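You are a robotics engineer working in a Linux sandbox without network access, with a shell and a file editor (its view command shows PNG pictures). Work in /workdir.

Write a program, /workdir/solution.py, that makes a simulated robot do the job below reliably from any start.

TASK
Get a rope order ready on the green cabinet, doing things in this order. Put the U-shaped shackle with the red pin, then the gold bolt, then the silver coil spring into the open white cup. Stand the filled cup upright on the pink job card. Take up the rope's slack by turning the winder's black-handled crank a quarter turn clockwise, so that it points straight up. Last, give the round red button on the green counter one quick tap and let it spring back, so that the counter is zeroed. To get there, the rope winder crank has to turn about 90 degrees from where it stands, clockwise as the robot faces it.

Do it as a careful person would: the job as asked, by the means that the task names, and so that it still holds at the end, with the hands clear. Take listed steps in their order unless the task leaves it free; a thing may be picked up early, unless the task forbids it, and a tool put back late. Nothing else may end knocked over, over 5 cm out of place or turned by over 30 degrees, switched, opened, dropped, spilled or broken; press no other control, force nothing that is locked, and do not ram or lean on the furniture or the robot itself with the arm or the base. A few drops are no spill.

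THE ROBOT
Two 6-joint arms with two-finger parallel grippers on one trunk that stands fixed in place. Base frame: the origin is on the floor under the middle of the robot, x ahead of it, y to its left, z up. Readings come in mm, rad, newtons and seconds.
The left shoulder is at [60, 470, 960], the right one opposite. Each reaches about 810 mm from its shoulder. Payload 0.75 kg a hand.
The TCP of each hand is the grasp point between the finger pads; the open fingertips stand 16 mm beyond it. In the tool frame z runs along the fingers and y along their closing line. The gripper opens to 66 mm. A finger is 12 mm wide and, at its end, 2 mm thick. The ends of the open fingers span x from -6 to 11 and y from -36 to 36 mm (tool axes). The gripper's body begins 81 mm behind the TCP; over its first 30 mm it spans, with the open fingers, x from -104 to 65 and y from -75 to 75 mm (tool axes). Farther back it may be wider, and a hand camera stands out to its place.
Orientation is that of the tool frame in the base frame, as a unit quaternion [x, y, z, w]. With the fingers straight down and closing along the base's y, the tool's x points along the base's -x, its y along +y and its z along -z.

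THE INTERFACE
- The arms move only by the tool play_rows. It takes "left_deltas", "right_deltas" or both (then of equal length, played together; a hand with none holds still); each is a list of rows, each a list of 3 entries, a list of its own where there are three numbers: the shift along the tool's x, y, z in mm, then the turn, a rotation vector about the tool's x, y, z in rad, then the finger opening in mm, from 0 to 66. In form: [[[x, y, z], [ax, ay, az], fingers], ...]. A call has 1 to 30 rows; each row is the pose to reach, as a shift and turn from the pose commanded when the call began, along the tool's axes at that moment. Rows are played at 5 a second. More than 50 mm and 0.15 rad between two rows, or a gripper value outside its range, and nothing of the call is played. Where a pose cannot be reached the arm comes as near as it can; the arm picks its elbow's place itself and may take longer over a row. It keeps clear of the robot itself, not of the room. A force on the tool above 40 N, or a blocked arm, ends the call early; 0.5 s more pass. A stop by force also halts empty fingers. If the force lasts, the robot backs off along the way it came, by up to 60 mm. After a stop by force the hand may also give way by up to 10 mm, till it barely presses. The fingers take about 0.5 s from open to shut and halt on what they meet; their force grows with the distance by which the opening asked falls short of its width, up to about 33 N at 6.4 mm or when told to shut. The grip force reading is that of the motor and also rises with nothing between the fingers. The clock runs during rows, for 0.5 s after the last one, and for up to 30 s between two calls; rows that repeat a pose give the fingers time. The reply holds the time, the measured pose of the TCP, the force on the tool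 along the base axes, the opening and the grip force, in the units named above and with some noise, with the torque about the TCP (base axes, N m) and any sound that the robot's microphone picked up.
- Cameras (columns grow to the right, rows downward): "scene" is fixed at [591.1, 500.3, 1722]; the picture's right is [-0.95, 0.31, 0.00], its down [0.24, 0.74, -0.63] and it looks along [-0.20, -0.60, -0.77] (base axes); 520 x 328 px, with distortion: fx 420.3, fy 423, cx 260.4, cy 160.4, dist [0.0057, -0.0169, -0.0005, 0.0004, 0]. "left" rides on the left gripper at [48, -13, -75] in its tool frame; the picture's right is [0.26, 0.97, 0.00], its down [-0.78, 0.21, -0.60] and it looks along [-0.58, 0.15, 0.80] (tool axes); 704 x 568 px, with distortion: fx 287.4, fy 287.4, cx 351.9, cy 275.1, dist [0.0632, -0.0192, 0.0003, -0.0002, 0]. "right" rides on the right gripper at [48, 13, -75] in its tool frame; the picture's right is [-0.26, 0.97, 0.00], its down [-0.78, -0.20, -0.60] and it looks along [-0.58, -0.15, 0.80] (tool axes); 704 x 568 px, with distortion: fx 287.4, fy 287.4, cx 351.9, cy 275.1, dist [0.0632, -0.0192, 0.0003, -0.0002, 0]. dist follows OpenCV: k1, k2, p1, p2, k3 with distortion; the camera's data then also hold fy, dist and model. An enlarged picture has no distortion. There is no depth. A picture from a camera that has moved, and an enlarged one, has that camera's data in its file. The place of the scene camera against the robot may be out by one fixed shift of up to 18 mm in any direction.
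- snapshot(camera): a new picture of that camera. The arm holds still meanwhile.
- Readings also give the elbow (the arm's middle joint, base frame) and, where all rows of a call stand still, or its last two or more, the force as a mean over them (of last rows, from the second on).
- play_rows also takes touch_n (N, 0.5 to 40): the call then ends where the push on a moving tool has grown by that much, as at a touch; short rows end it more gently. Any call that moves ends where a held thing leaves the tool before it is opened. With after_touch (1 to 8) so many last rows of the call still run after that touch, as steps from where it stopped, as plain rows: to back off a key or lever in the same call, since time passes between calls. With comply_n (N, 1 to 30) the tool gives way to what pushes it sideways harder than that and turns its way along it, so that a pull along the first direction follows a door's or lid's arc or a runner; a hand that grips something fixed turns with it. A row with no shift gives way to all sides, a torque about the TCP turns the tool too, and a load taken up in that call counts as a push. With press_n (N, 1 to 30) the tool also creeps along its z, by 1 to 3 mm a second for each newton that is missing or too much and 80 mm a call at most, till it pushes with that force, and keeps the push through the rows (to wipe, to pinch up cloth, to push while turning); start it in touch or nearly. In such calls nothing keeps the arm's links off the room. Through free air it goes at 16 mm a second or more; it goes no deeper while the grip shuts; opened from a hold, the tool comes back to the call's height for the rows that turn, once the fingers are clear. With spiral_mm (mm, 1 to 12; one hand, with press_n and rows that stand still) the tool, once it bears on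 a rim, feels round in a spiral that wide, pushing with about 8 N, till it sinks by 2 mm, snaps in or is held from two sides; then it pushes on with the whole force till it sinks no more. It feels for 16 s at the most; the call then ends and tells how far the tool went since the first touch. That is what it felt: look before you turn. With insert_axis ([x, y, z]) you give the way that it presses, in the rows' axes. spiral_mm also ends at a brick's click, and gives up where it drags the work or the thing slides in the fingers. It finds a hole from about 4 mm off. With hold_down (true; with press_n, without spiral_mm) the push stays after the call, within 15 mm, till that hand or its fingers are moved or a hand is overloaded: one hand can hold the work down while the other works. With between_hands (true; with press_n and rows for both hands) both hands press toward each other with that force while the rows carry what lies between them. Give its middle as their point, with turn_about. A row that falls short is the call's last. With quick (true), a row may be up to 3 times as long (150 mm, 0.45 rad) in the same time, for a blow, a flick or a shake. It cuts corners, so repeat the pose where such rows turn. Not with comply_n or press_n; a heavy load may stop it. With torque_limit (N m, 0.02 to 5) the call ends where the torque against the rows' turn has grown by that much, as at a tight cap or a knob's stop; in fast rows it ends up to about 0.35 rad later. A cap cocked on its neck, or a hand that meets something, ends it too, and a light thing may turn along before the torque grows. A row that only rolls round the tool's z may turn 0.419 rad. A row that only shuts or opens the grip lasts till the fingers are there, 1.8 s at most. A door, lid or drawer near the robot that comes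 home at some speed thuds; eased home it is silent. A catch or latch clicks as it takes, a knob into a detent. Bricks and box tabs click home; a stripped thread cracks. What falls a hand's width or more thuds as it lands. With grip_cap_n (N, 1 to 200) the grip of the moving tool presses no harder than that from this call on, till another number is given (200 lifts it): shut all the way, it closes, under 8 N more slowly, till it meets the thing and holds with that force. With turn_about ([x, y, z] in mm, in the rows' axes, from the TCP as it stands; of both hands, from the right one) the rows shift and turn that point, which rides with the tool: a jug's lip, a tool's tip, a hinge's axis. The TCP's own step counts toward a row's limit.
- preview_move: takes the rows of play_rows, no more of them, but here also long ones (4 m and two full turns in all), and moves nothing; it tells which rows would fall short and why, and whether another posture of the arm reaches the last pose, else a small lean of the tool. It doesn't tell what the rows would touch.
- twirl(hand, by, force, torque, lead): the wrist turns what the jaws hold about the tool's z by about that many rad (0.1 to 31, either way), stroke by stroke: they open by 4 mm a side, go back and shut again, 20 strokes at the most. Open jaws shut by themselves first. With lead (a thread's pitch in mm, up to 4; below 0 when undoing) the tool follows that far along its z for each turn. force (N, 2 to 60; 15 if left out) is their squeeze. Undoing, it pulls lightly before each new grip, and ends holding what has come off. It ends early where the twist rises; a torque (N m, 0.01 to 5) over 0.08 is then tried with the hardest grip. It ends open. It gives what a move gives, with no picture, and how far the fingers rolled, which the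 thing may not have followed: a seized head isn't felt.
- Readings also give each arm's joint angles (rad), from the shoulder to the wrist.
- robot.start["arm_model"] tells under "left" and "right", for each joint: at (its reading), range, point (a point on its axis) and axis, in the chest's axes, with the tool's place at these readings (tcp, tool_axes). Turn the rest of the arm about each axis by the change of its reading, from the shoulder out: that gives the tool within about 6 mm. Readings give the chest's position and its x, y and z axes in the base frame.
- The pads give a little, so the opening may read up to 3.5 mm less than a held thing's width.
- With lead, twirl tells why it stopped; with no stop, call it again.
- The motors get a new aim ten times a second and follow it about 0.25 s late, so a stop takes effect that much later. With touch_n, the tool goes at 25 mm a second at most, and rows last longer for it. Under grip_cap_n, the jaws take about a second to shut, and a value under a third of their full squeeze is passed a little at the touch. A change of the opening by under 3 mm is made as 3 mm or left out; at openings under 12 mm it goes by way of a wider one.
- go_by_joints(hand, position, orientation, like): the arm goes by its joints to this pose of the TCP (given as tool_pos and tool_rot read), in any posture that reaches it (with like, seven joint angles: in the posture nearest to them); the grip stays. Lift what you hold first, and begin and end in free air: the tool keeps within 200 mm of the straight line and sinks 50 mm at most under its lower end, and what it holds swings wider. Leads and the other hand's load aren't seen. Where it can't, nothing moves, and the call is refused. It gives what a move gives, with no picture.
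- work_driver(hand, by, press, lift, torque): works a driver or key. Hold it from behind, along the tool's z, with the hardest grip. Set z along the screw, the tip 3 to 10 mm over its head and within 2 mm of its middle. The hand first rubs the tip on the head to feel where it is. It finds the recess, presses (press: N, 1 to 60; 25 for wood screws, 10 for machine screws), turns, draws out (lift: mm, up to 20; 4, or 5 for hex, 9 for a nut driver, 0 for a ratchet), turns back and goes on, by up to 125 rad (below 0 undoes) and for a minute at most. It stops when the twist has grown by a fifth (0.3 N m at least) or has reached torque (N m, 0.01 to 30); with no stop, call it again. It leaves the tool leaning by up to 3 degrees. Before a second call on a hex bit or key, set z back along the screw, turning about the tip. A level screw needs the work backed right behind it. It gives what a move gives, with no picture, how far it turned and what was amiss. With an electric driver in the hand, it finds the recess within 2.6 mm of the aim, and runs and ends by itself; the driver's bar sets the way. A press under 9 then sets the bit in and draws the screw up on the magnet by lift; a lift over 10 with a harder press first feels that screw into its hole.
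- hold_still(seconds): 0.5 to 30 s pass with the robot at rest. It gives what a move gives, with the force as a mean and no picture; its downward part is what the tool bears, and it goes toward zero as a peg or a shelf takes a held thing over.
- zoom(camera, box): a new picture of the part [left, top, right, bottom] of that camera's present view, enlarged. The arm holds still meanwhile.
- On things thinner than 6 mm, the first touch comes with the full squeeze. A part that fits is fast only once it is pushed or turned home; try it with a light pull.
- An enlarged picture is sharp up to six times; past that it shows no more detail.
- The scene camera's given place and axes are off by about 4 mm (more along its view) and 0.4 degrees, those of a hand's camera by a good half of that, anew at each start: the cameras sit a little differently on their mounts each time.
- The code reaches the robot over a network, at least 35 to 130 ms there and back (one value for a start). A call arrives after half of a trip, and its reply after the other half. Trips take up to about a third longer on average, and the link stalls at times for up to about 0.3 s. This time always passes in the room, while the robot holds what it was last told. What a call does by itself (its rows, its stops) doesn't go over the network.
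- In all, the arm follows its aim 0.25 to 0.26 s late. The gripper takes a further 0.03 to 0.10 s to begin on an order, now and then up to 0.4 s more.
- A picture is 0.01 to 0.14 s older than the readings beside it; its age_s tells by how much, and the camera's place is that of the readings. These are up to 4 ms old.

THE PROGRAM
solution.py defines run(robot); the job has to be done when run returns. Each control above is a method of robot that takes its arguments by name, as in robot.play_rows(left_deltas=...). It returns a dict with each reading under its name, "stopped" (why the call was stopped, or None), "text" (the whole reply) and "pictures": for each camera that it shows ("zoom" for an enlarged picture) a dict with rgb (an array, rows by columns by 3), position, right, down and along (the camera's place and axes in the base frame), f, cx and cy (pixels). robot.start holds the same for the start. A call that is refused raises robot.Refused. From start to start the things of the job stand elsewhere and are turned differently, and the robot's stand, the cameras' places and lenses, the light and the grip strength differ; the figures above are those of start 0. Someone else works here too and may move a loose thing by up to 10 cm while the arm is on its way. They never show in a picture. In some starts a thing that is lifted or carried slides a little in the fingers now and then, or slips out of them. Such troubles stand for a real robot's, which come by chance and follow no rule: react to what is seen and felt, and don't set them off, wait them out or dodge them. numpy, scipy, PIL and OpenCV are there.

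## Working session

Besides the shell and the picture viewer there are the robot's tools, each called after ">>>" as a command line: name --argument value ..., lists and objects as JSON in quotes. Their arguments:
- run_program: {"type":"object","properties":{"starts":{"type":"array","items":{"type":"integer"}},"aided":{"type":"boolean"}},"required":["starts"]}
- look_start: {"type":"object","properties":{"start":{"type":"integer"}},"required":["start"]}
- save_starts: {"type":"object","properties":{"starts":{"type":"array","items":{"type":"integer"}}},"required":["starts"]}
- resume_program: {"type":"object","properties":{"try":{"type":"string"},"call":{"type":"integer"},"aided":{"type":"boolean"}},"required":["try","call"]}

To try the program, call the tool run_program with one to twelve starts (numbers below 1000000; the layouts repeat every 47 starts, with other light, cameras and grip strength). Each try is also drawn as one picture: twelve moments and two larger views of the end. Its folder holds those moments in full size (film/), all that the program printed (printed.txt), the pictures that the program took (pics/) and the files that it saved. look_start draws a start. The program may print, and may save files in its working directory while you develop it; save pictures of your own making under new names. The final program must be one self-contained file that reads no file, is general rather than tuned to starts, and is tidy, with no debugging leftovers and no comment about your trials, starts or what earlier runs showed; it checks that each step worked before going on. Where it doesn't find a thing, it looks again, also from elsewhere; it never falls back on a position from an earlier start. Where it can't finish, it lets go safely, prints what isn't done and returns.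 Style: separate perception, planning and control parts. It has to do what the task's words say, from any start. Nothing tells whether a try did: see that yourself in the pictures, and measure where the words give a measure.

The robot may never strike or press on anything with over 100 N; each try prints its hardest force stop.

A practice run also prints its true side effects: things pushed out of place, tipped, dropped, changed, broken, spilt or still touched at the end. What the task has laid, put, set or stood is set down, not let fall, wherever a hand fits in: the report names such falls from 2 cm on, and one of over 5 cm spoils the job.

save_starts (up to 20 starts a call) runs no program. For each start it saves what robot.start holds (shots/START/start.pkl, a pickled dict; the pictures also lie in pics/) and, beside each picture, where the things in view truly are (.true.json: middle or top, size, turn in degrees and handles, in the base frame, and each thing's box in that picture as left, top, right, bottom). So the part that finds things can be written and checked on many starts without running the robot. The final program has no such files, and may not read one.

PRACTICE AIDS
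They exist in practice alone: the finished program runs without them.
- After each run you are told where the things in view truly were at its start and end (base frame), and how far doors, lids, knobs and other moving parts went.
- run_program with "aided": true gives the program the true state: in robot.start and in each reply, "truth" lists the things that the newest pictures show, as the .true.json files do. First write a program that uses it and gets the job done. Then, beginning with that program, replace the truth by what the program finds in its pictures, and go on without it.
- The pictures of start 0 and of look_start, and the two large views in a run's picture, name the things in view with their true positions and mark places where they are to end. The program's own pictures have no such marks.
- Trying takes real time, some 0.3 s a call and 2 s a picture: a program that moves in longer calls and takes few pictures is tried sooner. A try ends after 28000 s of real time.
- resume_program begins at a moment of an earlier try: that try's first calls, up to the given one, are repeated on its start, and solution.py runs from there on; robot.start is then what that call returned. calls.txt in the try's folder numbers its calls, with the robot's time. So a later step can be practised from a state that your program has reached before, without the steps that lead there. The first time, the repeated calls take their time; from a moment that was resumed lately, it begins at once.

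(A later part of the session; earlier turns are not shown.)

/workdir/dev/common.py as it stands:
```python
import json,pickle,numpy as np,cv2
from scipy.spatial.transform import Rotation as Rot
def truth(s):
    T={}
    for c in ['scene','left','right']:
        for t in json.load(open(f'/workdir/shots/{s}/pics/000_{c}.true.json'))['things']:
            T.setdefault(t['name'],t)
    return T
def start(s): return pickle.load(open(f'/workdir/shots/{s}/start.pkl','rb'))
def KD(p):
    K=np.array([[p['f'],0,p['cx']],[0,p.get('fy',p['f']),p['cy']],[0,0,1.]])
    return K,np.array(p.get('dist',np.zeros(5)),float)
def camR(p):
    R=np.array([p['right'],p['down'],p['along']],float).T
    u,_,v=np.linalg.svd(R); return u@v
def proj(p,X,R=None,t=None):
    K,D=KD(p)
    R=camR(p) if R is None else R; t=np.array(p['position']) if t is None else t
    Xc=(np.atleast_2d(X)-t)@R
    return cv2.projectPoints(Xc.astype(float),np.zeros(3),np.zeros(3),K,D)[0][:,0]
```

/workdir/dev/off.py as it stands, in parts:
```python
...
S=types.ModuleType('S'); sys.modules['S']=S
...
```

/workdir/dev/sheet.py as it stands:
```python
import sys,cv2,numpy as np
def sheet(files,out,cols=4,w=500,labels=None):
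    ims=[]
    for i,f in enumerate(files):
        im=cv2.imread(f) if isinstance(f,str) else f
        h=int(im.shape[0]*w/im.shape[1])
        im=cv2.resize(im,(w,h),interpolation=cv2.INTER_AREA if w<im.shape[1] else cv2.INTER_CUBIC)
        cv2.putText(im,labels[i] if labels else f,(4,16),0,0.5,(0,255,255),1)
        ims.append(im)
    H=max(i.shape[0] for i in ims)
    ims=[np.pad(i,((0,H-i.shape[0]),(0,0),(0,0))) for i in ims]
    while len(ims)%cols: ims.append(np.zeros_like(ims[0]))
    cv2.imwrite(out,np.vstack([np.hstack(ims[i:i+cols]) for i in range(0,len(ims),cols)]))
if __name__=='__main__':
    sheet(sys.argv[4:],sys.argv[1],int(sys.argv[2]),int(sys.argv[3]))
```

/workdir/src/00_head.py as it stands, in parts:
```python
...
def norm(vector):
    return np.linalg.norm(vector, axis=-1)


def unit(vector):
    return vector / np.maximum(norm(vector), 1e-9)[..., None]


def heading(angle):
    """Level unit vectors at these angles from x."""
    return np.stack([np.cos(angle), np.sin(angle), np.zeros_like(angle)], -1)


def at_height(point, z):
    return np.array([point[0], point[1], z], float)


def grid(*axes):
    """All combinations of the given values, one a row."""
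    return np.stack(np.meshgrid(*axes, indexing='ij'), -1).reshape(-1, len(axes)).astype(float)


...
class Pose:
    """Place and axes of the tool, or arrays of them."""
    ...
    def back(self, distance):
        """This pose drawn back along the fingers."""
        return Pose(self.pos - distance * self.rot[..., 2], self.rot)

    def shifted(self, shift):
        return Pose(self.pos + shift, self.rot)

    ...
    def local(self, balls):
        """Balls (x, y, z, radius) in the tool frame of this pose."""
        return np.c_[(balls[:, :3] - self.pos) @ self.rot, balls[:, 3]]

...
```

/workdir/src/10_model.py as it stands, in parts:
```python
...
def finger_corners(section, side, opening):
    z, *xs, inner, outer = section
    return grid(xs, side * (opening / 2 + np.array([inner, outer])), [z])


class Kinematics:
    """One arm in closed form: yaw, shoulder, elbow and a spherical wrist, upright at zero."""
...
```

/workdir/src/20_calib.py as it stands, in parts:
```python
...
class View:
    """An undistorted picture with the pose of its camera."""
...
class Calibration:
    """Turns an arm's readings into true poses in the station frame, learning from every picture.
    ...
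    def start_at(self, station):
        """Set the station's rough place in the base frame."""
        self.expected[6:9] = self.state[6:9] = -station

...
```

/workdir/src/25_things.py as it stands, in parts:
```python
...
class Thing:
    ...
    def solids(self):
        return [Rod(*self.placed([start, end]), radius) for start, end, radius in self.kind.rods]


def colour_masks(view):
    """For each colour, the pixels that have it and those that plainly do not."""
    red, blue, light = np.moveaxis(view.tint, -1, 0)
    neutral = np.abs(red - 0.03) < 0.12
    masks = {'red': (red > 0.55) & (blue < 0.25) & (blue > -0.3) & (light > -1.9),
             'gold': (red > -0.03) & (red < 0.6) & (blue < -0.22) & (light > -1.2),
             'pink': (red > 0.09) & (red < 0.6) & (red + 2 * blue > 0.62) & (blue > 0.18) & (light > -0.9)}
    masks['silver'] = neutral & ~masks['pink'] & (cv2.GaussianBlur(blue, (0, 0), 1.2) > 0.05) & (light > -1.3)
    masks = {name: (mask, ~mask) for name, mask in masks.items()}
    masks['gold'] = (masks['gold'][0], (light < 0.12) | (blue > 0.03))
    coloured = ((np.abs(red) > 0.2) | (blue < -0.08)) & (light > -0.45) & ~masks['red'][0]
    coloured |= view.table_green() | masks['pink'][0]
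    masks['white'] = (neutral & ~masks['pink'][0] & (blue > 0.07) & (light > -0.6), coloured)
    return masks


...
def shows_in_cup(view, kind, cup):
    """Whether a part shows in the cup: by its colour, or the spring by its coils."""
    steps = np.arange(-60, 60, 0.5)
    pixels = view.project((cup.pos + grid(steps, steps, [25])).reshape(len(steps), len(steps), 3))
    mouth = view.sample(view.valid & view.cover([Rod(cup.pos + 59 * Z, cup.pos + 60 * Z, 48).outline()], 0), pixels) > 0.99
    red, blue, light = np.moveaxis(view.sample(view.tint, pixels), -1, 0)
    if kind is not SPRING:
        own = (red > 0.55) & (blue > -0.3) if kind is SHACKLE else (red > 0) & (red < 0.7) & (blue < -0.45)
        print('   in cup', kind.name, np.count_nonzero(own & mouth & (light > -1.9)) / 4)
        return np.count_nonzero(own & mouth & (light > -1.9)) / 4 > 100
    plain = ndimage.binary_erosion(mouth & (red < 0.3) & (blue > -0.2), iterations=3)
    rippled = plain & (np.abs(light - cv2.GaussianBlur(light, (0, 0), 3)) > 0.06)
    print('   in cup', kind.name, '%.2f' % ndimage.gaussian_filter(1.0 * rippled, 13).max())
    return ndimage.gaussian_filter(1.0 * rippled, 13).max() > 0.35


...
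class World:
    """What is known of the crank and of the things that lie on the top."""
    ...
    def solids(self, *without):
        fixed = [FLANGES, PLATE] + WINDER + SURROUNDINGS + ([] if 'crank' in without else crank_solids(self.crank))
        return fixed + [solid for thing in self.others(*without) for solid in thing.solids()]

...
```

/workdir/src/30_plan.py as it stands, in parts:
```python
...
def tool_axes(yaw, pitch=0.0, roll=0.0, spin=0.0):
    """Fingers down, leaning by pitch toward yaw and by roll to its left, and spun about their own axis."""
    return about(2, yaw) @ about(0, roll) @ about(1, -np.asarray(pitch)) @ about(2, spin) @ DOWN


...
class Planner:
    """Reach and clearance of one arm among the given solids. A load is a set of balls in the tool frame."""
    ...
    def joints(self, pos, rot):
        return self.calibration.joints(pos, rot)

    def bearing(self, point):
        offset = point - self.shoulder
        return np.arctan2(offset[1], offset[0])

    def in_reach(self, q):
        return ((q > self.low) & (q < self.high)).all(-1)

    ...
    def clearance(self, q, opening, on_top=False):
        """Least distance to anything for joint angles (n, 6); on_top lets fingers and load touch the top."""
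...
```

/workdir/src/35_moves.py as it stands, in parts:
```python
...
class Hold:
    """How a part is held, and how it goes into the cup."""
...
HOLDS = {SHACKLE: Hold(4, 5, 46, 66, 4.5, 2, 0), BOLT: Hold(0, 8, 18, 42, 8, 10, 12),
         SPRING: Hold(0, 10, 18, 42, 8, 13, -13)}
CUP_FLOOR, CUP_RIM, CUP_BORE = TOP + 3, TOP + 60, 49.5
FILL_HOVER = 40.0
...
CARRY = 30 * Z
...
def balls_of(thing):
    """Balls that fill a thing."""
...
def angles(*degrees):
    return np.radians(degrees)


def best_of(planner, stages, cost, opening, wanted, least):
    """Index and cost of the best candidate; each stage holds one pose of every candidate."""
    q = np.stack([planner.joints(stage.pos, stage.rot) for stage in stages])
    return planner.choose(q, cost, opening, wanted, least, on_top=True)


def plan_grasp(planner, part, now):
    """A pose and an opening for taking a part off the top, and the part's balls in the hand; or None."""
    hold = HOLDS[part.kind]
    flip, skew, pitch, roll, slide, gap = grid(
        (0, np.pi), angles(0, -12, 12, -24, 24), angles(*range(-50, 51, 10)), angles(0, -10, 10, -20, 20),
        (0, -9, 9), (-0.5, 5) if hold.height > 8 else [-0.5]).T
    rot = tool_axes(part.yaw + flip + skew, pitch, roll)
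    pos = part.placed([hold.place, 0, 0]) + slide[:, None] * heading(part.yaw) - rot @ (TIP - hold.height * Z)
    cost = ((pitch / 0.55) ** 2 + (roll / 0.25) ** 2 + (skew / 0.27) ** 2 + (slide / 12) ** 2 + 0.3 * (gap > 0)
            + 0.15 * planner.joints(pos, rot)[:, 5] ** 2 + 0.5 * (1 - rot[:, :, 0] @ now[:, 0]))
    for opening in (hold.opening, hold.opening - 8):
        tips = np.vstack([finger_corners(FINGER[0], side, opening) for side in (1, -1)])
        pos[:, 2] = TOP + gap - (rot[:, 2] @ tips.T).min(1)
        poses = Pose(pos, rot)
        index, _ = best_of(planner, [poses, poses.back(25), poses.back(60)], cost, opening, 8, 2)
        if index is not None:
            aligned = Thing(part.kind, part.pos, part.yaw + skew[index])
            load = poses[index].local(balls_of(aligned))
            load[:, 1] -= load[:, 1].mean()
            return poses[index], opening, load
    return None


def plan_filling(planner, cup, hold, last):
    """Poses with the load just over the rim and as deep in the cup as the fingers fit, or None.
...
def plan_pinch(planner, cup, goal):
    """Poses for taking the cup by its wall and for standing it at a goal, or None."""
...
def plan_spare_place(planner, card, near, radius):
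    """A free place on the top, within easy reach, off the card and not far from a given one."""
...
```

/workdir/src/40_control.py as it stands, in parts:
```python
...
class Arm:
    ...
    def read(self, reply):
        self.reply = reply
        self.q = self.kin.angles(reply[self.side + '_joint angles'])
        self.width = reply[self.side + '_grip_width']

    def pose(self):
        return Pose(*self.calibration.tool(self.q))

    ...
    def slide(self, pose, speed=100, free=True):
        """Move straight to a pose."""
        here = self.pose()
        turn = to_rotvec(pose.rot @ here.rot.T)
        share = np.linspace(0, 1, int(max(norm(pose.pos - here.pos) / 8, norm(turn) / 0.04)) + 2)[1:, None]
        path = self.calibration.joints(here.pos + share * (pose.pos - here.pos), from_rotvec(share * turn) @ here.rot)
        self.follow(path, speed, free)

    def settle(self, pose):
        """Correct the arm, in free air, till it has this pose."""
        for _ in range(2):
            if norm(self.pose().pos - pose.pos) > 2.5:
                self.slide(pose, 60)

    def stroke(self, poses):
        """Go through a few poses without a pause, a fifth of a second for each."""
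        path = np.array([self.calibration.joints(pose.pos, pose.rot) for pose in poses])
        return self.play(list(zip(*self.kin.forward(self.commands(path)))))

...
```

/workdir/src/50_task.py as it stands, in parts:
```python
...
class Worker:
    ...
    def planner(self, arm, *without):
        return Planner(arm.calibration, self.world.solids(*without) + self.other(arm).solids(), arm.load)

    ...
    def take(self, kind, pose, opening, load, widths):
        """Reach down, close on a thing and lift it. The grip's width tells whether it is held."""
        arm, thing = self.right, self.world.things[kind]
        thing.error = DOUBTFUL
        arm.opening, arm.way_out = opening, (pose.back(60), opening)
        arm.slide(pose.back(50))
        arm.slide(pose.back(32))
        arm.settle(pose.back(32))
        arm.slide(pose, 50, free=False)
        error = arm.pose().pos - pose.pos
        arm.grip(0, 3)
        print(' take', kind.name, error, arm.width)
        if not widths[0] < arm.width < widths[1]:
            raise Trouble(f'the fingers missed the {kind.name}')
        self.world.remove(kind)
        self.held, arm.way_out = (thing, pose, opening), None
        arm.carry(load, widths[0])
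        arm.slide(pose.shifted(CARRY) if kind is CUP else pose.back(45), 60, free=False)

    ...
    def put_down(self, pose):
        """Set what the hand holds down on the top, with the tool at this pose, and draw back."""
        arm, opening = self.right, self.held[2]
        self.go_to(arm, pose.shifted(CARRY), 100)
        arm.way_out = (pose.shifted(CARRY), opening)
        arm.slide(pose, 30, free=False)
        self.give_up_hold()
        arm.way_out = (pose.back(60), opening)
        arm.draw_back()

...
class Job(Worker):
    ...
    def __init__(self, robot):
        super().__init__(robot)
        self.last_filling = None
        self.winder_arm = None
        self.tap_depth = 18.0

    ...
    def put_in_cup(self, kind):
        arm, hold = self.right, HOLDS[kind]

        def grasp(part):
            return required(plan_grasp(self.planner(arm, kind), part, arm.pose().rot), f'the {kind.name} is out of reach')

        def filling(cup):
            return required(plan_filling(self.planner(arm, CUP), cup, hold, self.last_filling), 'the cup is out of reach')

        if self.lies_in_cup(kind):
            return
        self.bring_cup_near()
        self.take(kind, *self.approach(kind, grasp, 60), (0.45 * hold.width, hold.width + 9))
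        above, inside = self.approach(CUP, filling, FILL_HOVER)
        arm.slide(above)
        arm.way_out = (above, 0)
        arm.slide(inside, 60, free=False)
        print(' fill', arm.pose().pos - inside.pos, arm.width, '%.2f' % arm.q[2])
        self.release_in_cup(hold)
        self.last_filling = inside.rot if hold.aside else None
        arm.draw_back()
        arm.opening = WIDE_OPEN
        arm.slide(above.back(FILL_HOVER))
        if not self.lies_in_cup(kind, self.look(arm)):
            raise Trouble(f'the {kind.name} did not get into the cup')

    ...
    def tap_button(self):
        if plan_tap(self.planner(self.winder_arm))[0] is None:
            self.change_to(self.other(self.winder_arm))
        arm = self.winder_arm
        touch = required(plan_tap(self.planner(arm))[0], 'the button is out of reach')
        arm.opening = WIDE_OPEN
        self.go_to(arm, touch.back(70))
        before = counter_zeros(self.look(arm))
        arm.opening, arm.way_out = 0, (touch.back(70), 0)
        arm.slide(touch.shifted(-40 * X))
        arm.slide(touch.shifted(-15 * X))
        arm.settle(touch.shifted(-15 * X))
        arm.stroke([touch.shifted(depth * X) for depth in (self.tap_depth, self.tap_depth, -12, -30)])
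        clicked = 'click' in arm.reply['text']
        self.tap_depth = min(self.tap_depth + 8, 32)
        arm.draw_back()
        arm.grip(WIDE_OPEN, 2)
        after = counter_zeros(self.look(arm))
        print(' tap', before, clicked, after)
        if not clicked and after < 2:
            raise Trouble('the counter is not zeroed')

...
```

```bash
cd /workdir; python3 - <<'E'
import re
def sub(f,a,b):
    s=open(f).read(); assert s.count(a)==1,(f,a,s.count(a)); open(f,'w').write(s.replace(a,b))
M='src/35_moves.py'; T='src/50_task.py'; C='src/40_control.py'; P='src/25_things.py'
sub(M,'''        (0, -9, 9), (-0.5, 5) if hold.height > 8 else [-0.5]).T
''','''        (0, -9, 9), (-1, 4.5)).T
''')
sub(M,'''    cost = ((pitch / 0.55) ** 2 + (roll / 0.25) ** 2 + (skew / 0.27) ** 2 + (slide / 12) ** 2 + 0.3 * (gap > 0)
            + 0.15 * planner.joints(pos, rot)[:, 5] ** 2 + 0.5 * (1 - rot[:, :, 0] @ now[:, 0]))
    for opening in (hold.opening, hold.opening - 8):
        tips = np.vstack([finger_corners(FINGER[0], side, opening) for side in (1, -1)])
        pos[:, 2] = TOP + gap - (rot[:, 2] @ tips.T).min(1)
        poses = Pose(pos, rot)
        index, _ = best_of(planner, [poses, poses.back(25), poses.back(60)], cost, opening, 8, 2)
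        if index is not None:
            aligned = Thing(part.kind, part.pos, part.yaw + skew[index])
            load = poses[index].local(balls_of(aligned))
            load[:, 1] -= load[:, 1].mean()
            return poses[index], opening, load
    return None
''','''    cost = ((pitch / 0.55) ** 2 + (roll / 0.3) ** 2 + (skew / 0.27) ** 2 + (slide / 12) ** 2
            + 0.15 * planner.joints(pos, rot)[:, 5] ** 2 + 0.5 * (1 - rot[:, :, 0] @ now[:, 0]))
    best = (np.inf, None)
    for narrower in (0, 8):
        opening = hold.opening - narrower
        tips = np.vstack([finger_corners(FINGER[0], side, opening) for side in (1, -1)])
        poses = Pose(np.c_[pos[:, :2], TOP + gap - (rot[:, 2] @ tips.T).min(1)], rot)
        # How far the upper fingertip reaches past the part's widest place once the fingers are shut.
        bite = hold.height - gap - ((opening + hold.width) / 2 - hold.height) * np.abs(np.sin(roll))
        total = np.where(bite > 2, cost + narrower / 8 + (np.maximum(8 - bite, 0) / 2.5) ** 2, np.inf)
        index, total = best_of(planner, [poses, poses.back(25), poses.back(60)], total, opening, 8, 2)
        if total < best[0]:
            load = poses[index].local(balls_of(Thing(part.kind, part.pos, part.yaw + skew[index])))
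            load[:, 1] -= load[:, 1].mean()
            best = (total, (poses[index], opening, load))
    return best[1]
''')
sub(M,"SPRING: Hold(0, 10, 18, 42, 8, 13, -13)","SPRING: Hold(0, 9, 18, 42, 8, 13, -13)")
sub(M,"TOP + 60, 49.5","TOP + 60, 47.5")
sub(C,'''    def stroke(self, poses):''','''    def reach(self, pose, start, speed):
        """Move onto a pose from a start near it, making up at the end for how far the hand strayed on the way."""
        midway = Pose(pose.pos + 14 * unit(start.pos - pose.pos), pose.rot)
        self.slide(midway, 1.5 * speed, free=False)
        self.slide(pose.shifted(np.clip(midway.pos - self.pose().pos, -5, 5)), speed, free=False)

    def stroke(self, poses):''')
sub(C,'''    def reach(self, pose, start, speed):
        """Move onto a pose from a start near it, making up at the end for how far the hand strayed on the way."""
        midway = Pose(pose.pos + 14 * unit(start.pos - pose.pos), pose.rot)
''','''    def reach(self, pose, speed, last=16):
        """Move straight onto a pose, making up on the last stretch for how far the hand has strayed."""
        midway = pose.shifted(last * unit(self.pose().pos - pose.pos))
''')
sub(T,'''        arm.slide(pose.back(32))
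        arm.settle(pose.back(32))
        arm.slide(pose, 50, free=False)
''','''        arm.slide(pose.back(32))
        arm.settle(pose.back(32))
        arm.reach(pose, 50)
''')
sub(T,'''        arm.way_out = (pose.shifted(CARRY), opening)
        arm.slide(pose, 30, free=False)
''','''        arm.way_out = (pose.shifted(CARRY), opening)
        arm.reach(pose, 30)
''')
sub(T,"        arm.slide(inside, 60, free=False)\n","        arm.reach(inside, 50)\n")
sub(T,"self.tap_depth = 18.0","self.tap_depth = 13.0")
sub(T,"min(self.tap_depth + 8, 32)","min(self.tap_depth + 5, 28)")
sub(P,"max() > 0.35\n","max() > 0.42\n")
sub(P,'''    masks['white'] = (neutral & ~masks['pink'][0] & (blue > 0.07) & (light > -0.6), coloured)
''','''    masks['white'] = (neutral & ~masks['pink'][0] & (blue > 0.07) & (light > -0.6), coloured)
    masks['pink'] = (masks['pink'][0], ~masks['white'][0])
''')
E
cat dev/t19.py
```

```text
from off import *
import time
N={S.SHACKLE:'shackle',S.BOLT:'hex bolt',S.CUP:'stain cup',S.FILTER:'new oil filter',S.CARD:'index card',S.SPRING:'coil spring'}
def setup(s):
    st=start(s); T=truth(s); pv=np.array(T['rope winder crank']['pivot'])*[1,1,0]; W=S.World(); C={}
    for k,n in N.items():
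        if n in T: W.things[k]=S.Thing(k,S.at_height(np.array(T[n]['centre'])-pv,880),np.radians(T[n]['yaw']))
    if S.FILTER not in W.things:
        try: W.things[S.FILTER]=S.Thing(S.FILTER,S.at_height(FIL[s],880))
        except KeyError: pass
    for h in('left','right'):
        k=S.Kinematics(st['arm_model'][h],np.array(st['chest position'])); C[h]=S.Calibration(k,k.angles(st[h+'_joint angles']),S.View(st['pictures'][h])); C[h].start_at(pv)
    return W,C
FIL={1:(110,-310),16:(186,-310),40:(179,-310),14:(103,-310),21:(96,-310),26:(130,-359),30:(130,-388),37:(130,-394),4:(130,-351),46:(130,-344),9:(182,-310)}
def desc(p,P):
    if p is None: return 'NONE'
    z=p.rot[:,2]; return 't%2.0f r%3.0f s%4.0f'%(np.degrees(np.arccos(-z[2])),np.degrees(np.arcsin(p.rot[2,1])),np.degrees(P.joints(p.pos,p.rot)[5]))
if __name__=='__main__':
  for s in eval(sys.argv[1]):
    W,C=setup(s); c=C['right']; o='%2d'%s; t0=time.time(); cup=W.things[S.CUP]; gone=[]
    for k in (S.SHACKLE,S.BOLT,S.SPRING):
        gone.append(k); P=S.Planner(c,W.solids(*gone)); g=S.plan_grasp(P,W.things[k],S.DOWN)
        if g is None: o+=' | %s NONE'%k.name; continue
        o+=' | '+desc(g[0],P)+' o%d'%g[1]
        P=S.Planner(c,W.solids(S.CUP,*gone),g[2]); _,p=S.plan_filling(P,cup,S.HOLDS[k]) or (None,None)
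        o+=' fill '+desc(p,P)+(' dr%2.0f q%.2f'%((p.pos+p.rot@g[2][:,:3].mean(0))[2]-883-g[2][:,3].mean(),P.joints(_.pos,_.rot)[2]) if p else '')
    o+=' d%3.0f'%S.norm((cup.pos-P.shoulder)[:2])
    P=S.Planner(c,W.solids(S.CUP,*gone)); a,b=S.plan_pinch(P,cup,W.things[S.CARD].pos) or (None,None); o+=' | pinch '+desc(a,P)
    print(o,'%.1fs'%(time.time()-t0))
```

```bash
cd /workdir/dev; cat > t19.py <<'E'
from off import *
import time
from multiprocessing import Pool
N={S.SHACKLE:'shackle',S.BOLT:'hex bolt',S.CUP:'stain cup',S.FILTER:'new oil filter',S.CARD:'index card',S.SPRING:'coil spring'}
def setup(s):
    st=start(s); T=truth(s); pv=np.array(T['rope winder crank']['pivot'])*[1,1,0]; W=S.World(); C={}
    for k,n in N.items():
        if n in T: W.things[k]=S.Thing(k,S.at_height(np.array(T[n]['centre'])-pv,880),np.radians(T[n]['yaw']))
    if S.FILTER not in W.things:
        try: W.things[S.FILTER]=S.Thing(S.FILTER,S.at_height(FIL[s],880))
        except KeyError: pass
    for h in('left','right'):
        k=S.Kinematics(st['arm_model'][h],np.array(st['chest position'])); C[h]=S.Calibration(k,k.angles(st[h+'_joint angles']),S.View(st['pictures'][h])); C[h].start_at(pv)
    return W,C
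FIL={1:(110,-310),16:(186,-310),40:(179,-310),14:(103,-310),21:(96,-310),26:(130,-359),30:(130,-388),37:(130,-394),4:(130,-351),46:(130,-344),9:(182,-310)}
def desc(p,P):
    if p is None: return 'NONE'
    z=p.rot[:,2]; return 't%2.0f r%3.0f'%(np.degrees(np.arccos(-z[2])),np.degrees(np.arcsin(p.rot[2,1])))
def one(s):
    W,C=setup(s); c=C['right']; o='%2d'%s; t0=time.time(); cup=W.things[S.CUP]; gone=[]
    P=S.Planner(c,W.solids(S.CUP)); d=S.norm((cup.pos-P.shoulder)[:2]); o+=' d%3.0f'%d
    if d>600:
        goal=S.plan_spare_place(P,W.things[S.CARD],cup.pos,55); a,b=S.plan_pinch(P,cup,goal) or (None,None); o+=' '+desc(a,P); cup.pos=goal
    else: o+=' '*9
    last=None
    for k in (S.SHACKLE,S.BOLT,S.SPRING):
        gone.append(k); P=S.Planner(c,W.solids(*gone)); g=S.plan_grasp(P,W.things[k],S.DOWN)
        if g is None: o+=' | %s NONE'%k.name; continue
        low=(np.vstack([S.finger_corners(S.FINGER[0],sd,g[1]) for sd in (1,-1)])@g[0].rot.T+g[0].pos)[:,2].min()-880
        o+=' | '+desc(g[0],P)+' o%d'%g[1]+('G' if low>2 else ' ')
        P=S.Planner(c,W.solids(S.CUP,*gone),g[2]); _,p=S.plan_filling(P,cup,S.HOLDS[k],last) or (None,None)
        if p and k is S.BOLT: last=p.rot
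        o+=(' dr%2.0f'%((p.pos+p.rot@g[2][:,:3].mean(0))[2]-883-g[2][:,3].mean()) if p else ' NONE')
    P=S.Planner(c,W.solids(S.CUP,*gone)); a,b=S.plan_pinch(P,cup,W.things[S.CARD].pos) or (None,None); o+=' | '+desc(a,P)
    return o
if __name__=='__main__':
    for o in Pool(6).imap(one,eval(sys.argv[1])): print(o)
E
OMP_NUM_THREADS=1 OPENBLAS_NUM_THREADS=1 python3 t19.py "range(47)"
```

```text
 0 d692 t40 r -5 | t 0 r  0 o66  dr19 | t 0 r  0 o42  dr14 | t10 r  0 o42  dr15 | t11 r -5
 1 d569          | t 0 r  0 o66  dr21 | t 0 r  0 o42  dr14 | t 0 r  0 o42  dr18 | t11 r  5
 2 d665 t30 r  5 | t 0 r  0 o66  dr21 | t 0 r  0 o42  dr14 | t 0 r  0 o42  dr17 | t11 r -5
 3 d639 t30 r -5 | t 0 r  0 o66  dr17 | t 0 r  0 o42  dr14 | t10 r 10 o42  dr17 | t 5 r  5
 4 d675 t40 r  5 | t 0 r  0 o66  dr21 | t20 r  0 o42  dr14 | t31 r-10 o42  dr15 | t11 r -5
 5 d601 t21 r  5 | t 0 r  0 o66  dr21 | t 0 r  0 o42  dr14 | t 0 r  0 o42  dr17 | t 5 r  5
 6 d723 t50 r -5 | t10 r  0 o66  dr21 | t 0 r  0 o42  dr14 | t14 r-10 o42  dr15 | t11 r  5
 7 d569          | t 0 r  0 o66  dr21 | t 0 r  0 o42  dr14 | t40 r  0 o42  dr18 | t11 r  5
 8 d589          | t 0 r  0 o66  dr25 | t 0 r  0 o42  dr16 | t10 r  0 o42  dr17 | t11 r -5
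 9 d693 t40 r -5 | t 0 r  0 o66  dr21 | t 0 r  0 o42  dr14 | t44 r 20 o34  dr18 | t11 r -5
10 d607 t21 r  5 | t 0 r  0 o66  dr21 | t 0 r  0 o42  dr14 | t20 r  0 o42  dr16 | t11 r  5
11 d671 t40 r  5 | t 0 r  0 o66  dr19 | t10 r  0 o42  dr12 | t10 r  0 o42  dr16 | t11 r -5
12 d535          | t 0 r  0 o66  dr19 | t 0 r  0 o42  dr12 | t30 r  0 o42  dr17 | t 5 r  5
13 d532          | t 0 r  0 o66  dr19 | t 0 r  0 o42  dr12 | t10 r  0 o42  dr14 | t 5 r -5
14 d627 t21 r -5 | t 0 r  0 o66  dr19 | t 0 r  0 o42  dr14 | t20 r  0 o42  dr14 | t11 r -5
15 d630 t21 r -5 | t 0 r  0 o66  dr19 | t 0 r  0 o42  dr14 | t14 r-10 o42  dr15 | t11 r  5
16 d535          | t 0 r  0 o66  dr20 | t 0 r  0 o42  dr12 | t10 r  0 o42  dr14 | t 5 r  5
17 d699 t40 r  5 | t 0 r  0 o66  dr21 | t31 r 10 o34  dr12 | t31 r 10 o42  dr15 | t11 r  5
18 d718 t50 r -5 | t 0 r  0 o66  dr19 | t 0 r  0 o42  dr14 | t10 r  0 o42  dr15 | t11 r  5
19 d569          | t 0 r  0 o66  dr21 | t 0 r  0 o42  dr14 | t10 r  0 o42  dr15 | t11 r -5
20 d662 t30 r -5 | t 0 r  0 o66  dr17 | t 0 r  0 o42  dr14 | t 0 r  0 o42  dr17 | t 5 r -5
21 d623 t21 r  5 | t 0 r  0 o66  dr19 | t 0 r  0 o42  dr14 | t30 r  0 o42  dr16 | t11 r  5
22 d605 t21 r -5 | t 0 r  0 o66  dr17 | t 0 r  0 o42  dr14 | t10 r  0 o42  dr15 | t 5 r -5
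23 d654 t30 r  5 | t 0 r  0 o66  dr19 | t 0 r  0 o42  dr14 | t14 r 10 o42  dr13 | t 5 r -5
24 d505          | t 0 r  0 o66  dr17 | t 0 r  0 o42  dr12 | t 0 r  0 o42  dr16 | t 5 r  5
25 d617 t21 r -5 | t 0 r  0 o66  dr17 | t 0 r  0 o42  dr14 | t10 r  0 o42  dr15 | t 5 r -5
26 d549          | t 0 r  0 o66  dr20 | t 0 r  0 o42  dr14 | t20 r  0 o42  dr15 | t11 r -5
27 d551          | t 0 r  0 o66  dr21 | t 0 r  0 o42  dr14 | t10 r 10 o42  dr17 | t11 r  5
28 d654 t30 r -5 | t 0 r  0 o66  dr17 | t 0 r  0 o42  dr14 | t20 r  0 o34  dr16 | t11 r -5
29 d636 t30 r  5 | t 0 r  0 o66  dr21 | t 0 r  0 o42  dr14 | t14 r 10 o42  dr13 | t 5 r -5
30 d712 t50 r -5 | t 0 r  0 o66  dr21 | t40 r  0 o42  dr20 | t20 r 20 o34  dr13 | t11 r -5
31 d626 t21 r  5 | t 0 r  0 o66  dr21 | t 0 r  0 o42  dr14 | t30 r  0 o42  dr17 | t 5 r  5
32 d629 t21 r  5 | t 0 r  0 o66  dr17 | t 0 r  0 o42  dr14 | t10 r  0 o42  dr15 | t 5 r  5
33 d614 t21 r -5 | t 0 r  0 o66  dr21 | t 0 r  0 o42  dr14 | t 0 r  0 o42  dr17 | t11 r -5
34 d679 t40 r  5 | t 0 r  0 o66  dr21 | t20 r  0 o42  dr12 | t20 r  0 o42  dr16 | t11 r  5
35 d563          | t 0 r  0 o66  dr21 | t 0 r  0 o42  dr14 | t30 r  0 o42  dr17 | t11 r  5
36 d594          | t 0 r  0 o66  dr21 | t 0 r  0 o42  dr16 | t30 r  0 o42  dr16 | t11 r  5
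37 d665 t30 r -5 | t 0 r  0 o66  dr17 | t10 r  0 o42  dr14 | t 0 r  0 o42  dr17 | t11 r -5
38 d606 t21 r -5 | t 0 r  0 o66  dr17 | t 0 r  0 o42  dr14 | t30 r  0 o42  dr17 | t11 r  5
39 d590          | t 0 r  0 o66  dr21 | t 0 r  0 o42  dr18 | t 0 r  0 o42  dr20 | t11 r  5
40 d793 NONE | t30 r  0 o66  dr18 | t10 r  0 o42  dr10 | t51 r 10 o42  dr22 | t11 r -5
41 d616 t21 r -5 | t 0 r  0 o66  dr21 | t 0 r  0 o42  dr14 | t41 r 10 o42  dr18 | t11 r -5
42 d693 t40 r  5 | t10 r  0 o66  dr20 | t 0 r  0 o42  dr14 | t20 r  0 o42  dr16 | t11 r  5
43 d685 t40 r -5 | t 0 r  0 o66  dr21 | t10 r  0 o42  dr12 | t 0 r  0 o42  dr18 | t11 r  5
44 d675 t40 r -5 | t 0 r  0 o66  dr17 | t 0 r  0 o42  dr12 | t10 r 10 o42  dr13 | t 5 r  5
45 d557          | t10 r  0 o66  dr22 | t 0 r  0 o42  dr14 | t 0 r  0 o42  dr18 | t11 r -5
46 d707 t50 r -5 | t30 r  0 o66  dr15 | t14 r-10 o42  dr10 | t30 r  0 o42  dr17 | t 5 r -5
```

```bash
cd /workdir/dev; sed -i 's/TOP + 60, 47.5/TOP + 60, 48.5/' ../src/35_moves.py; cat > t26.py <<'E'
from t19 import *
W,C=setup(40); print({k.name:t.pos for k,t in W.things.items()})
cup=W.things[S.CUP]
for h in C:
    P=S.Planner(C[h],W.solids(S.CUP)); print(h,P.shoulder,S.norm((cup.pos-P.shoulder)[:2]),np.degrees(P.bearing(cup.pos)),P.low,P.high,C[h].kin.upper,C[h].kin.fore,C[h].kin.hand,C[h].kin.bend,C[h].kin.low)
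P=S.Planner(C['right'],W.solids(S.CUP))
place, flip, pitch = S.grid(S.angles(*range(0, 360, 10)), (1, -1), S.angles(*range(-85, 86, 5))).T
rot = S.tool_axes(place + flip * np.pi / 2, pitch, flip / 12)
depth = 24 - 7 * np.abs(pitch)
middle = cup.pos + (53.5 - depth / 24)[:, None] * S.heading(place) + (60 - depth / 2)[:, None] * S.Z
pos=middle - rot @ S.TIP + (depth / 2 / np.maximum(np.cos(pitch),.5))[:, None] * rot[..., 2]
q=P.joints(pos,rot)
for i in np.argsort(-q[:,2])[:400]:
    if abs(q[i,5])<2.9 and q[i,2]>.42 and abs(np.degrees(pitch[i]))<=70: print(np.degrees([place[i],pitch[i]]),flip[i],q[i],P.in_reach(q[i]),P.clearance(q[i:i+1],24,True))
E
python3 t26.py | head -40
```

```text
{'shackle': array([ -30., -185.,  880.]), 'bolt': array([-144., -241.,  880.]), 'cup': array([ 145., -167.,  880.]), 'card': array([  53., -372.,  880.]), 'spring': array([-56., -69., 880.]), 'oil filter': array([ 179., -310.,  880.])}
left [-460.1  260.   960. ] 740.5909869826935 -35.2094135399985 [-1.9  -1.2   0.5  -2.2   0.25 -2.9 ] [1.9  1.12 2.75 2.2  2.1  2.9 ] 305.89444257782793 300.00023333324253 199.70926368098182 0.19592849405135127 [-3.05 -1.82  0.03 -3.05 -1.83 -3.05]
right [-460.1 -680.   960. ] 793.2937728231578 40.29106990284786 [-1.9  -1.2   0.5  -2.2   0.25 -2.9 ] [1.9  1.12 2.75 2.2  2.1  2.9 ] 305.8949165971871 300.0055499486634 199.704631894205 0.19593227900120197 [-3.05 -1.82  0.03 -3.05 -1.83 -3.05]
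[150. -70.] 1.0 [0.69 1.14 0.55 0.91 0.39 2.06] False [-31.81]
[290. -70.] -1.0 [ 0.72  1.14  0.55 -0.93  0.41 -2.04] False [-31.81]
[300. -70.] -1.0 [ 0.66  1.15  0.52 -0.4   0.27 -2.63] False [-31.81]
[140. -70.] 1.0 [0.75 1.16 0.51 0.35 0.27 2.68] False [-31.81]
[150.  70.] -1.0 [ 0.69  1.15  0.49  0.84  0.42 -0.99] False [8.15]
[290.  70.] 1.0 [ 0.72  1.16  0.49 -0.85  0.43  1.01] False [6.89]
[300.  70.] 1.0 [ 0.66  1.18  0.45 -0.34  0.31  0.45] False [-16.61]
[140.  70.] -1.0 [ 0.75  1.18  0.44  0.29  0.31 -0.4 ] False [8.15]
```

>>> look_start --start 40

```text
time: 0.0
left_tool_pos: [310.3, 280.4, 1156.4]
left_tool_rot: [0.0, 1.0, 0.003, -0.003]
left_wrist_force: [0.2, 0.4, 0.2]
left_wrist_torque: [-0.02, -0.05, -0.02]
left_grip_width: 66.0
left_grip_force: 0.0
left_joint angles: [0.648, -0.098, 0.0, 1.358, 0.002, 1.892, 0.646]
left_elbow: [84.0, 452.1, 1264.0]
right_tool_pos: [300.6, -470.1, 1158.4]
right_tool_rot: [0.001, 1.0, -0.001, -0.004]
right_wrist_force: [0.2, 0.6, -0.4]
right_wrist_torque: [0.0, -0.02, 0.02]
right_grip_width: 66.0
right_grip_force: 0.0
right_joint angles: [0.0, -0.335, 0.0, 1.583, -0.002, 1.901, 0.002]
right_elbow: [16.9, -470.0, 1263.0]
chest position: [-0.1, 0.0, 960.0]
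chest axes: [[1.0, 0.0, 0.0], [0.0, 1.0, 0.0], [0.0, 0.0, 1.0]]
pictures: runs/018_start40/pics/000_scene.png, runs/018_start40/pics/000_right.png, runs/018_start40/pics/000_left.png
```

View /workdir/runs/018_start40/pics/000_scene.png

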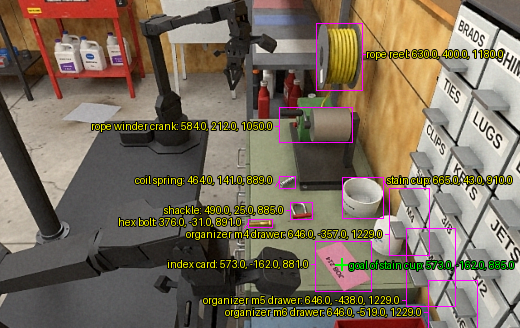

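```bash
cd /workdir/dev; cat > t26.py <<'E'
from t19 import *
W,C=setup(40)
cup=W.things[S.CUP]
P=S.Planner(C['left'],W.solids(S.CUP))
place, flip, pitch = S.grid(S.angles(*range(0, 360, 5)), (1, -1), S.angles(*range(-65, 66, 5))).T
rot = S.tool_axes(place + flip * np.pi / 2, pitch, flip / 12)
depth = 24 - 7 * np.abs(pitch)
middle = cup.pos + (53.5 - depth / 24)[:, None] * S.heading(place) + (60 - depth / 2)[:, None] * S.Z
pos=middle - rot @ S.TIP + (depth / 2 / np.maximum(np.cos(pitch),.5))[:, None] * rot[..., 2]
q=P.joints(pos,rot); ok=np.flatnonzero(P.in_reach(q)); c=P.clearance(q[ok],24,True)
for j in np.argsort(-c)[:14]:
    i=ok[j]; print(np.degrees([place[i],pitch[i]]),flip[i],q[i],c[j])
E
python3 t26.py | head -40
```

```text
[235.  55.] 1.0 [-0.72  0.99  0.67  0.27  0.55 -0.23] 32.725249702812675
[240.  55.] 1.0 [-0.75  1.05  0.55  0.39  0.64 -0.38] 32.725249702812675
[230.  55.] 1.0 [-0.7   0.95  0.75  0.1   0.49 -0.03] 24.401000707600147
[235.  60.] 1.0 [-0.72  0.95  0.8   0.38  0.38 -0.34] 23.760830433247293
[240.  60.] 1.0 [-0.75  1.    0.71  0.54  0.47 -0.54] 23.760830433247293
[245.  60.] 1.0 [-0.77  1.07  0.57  0.62  0.58 -0.64] 23.760830433247293
[105.  60.] -1.0 [-0.77  1.07  0.55  0.99  1.04 -1.4 ] 23.76083043324718
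[230.  50.] 1.0 [-0.7   1.01  0.58  0.09  0.68 -0.01] 23.27875426664255
[230.  60.] 1.0 [-0.7   0.91  0.86  0.13  0.32 -0.05] 22.80011588828968
[100.  60.] -1.0 [-0.75  1.    0.7   1.    0.91 -1.4 ] 21.691106395751746
[95. 60.] -1.0 [-0.72  0.95  0.79  1.    0.79 -1.37] 16.741209294212624
[95. 65.] -1.0 [-0.74  0.94  0.87  1.18  0.77 -1.55] 15.970812354627697
[105.  65.] -1.0 [-0.78  1.05  0.64  1.13  1.01 -1.53] 15.970812354627697
[250.  65.] 1.0 [-0.79  1.09  0.56  0.87  0.58 -0.91] 15.970812354627697
```

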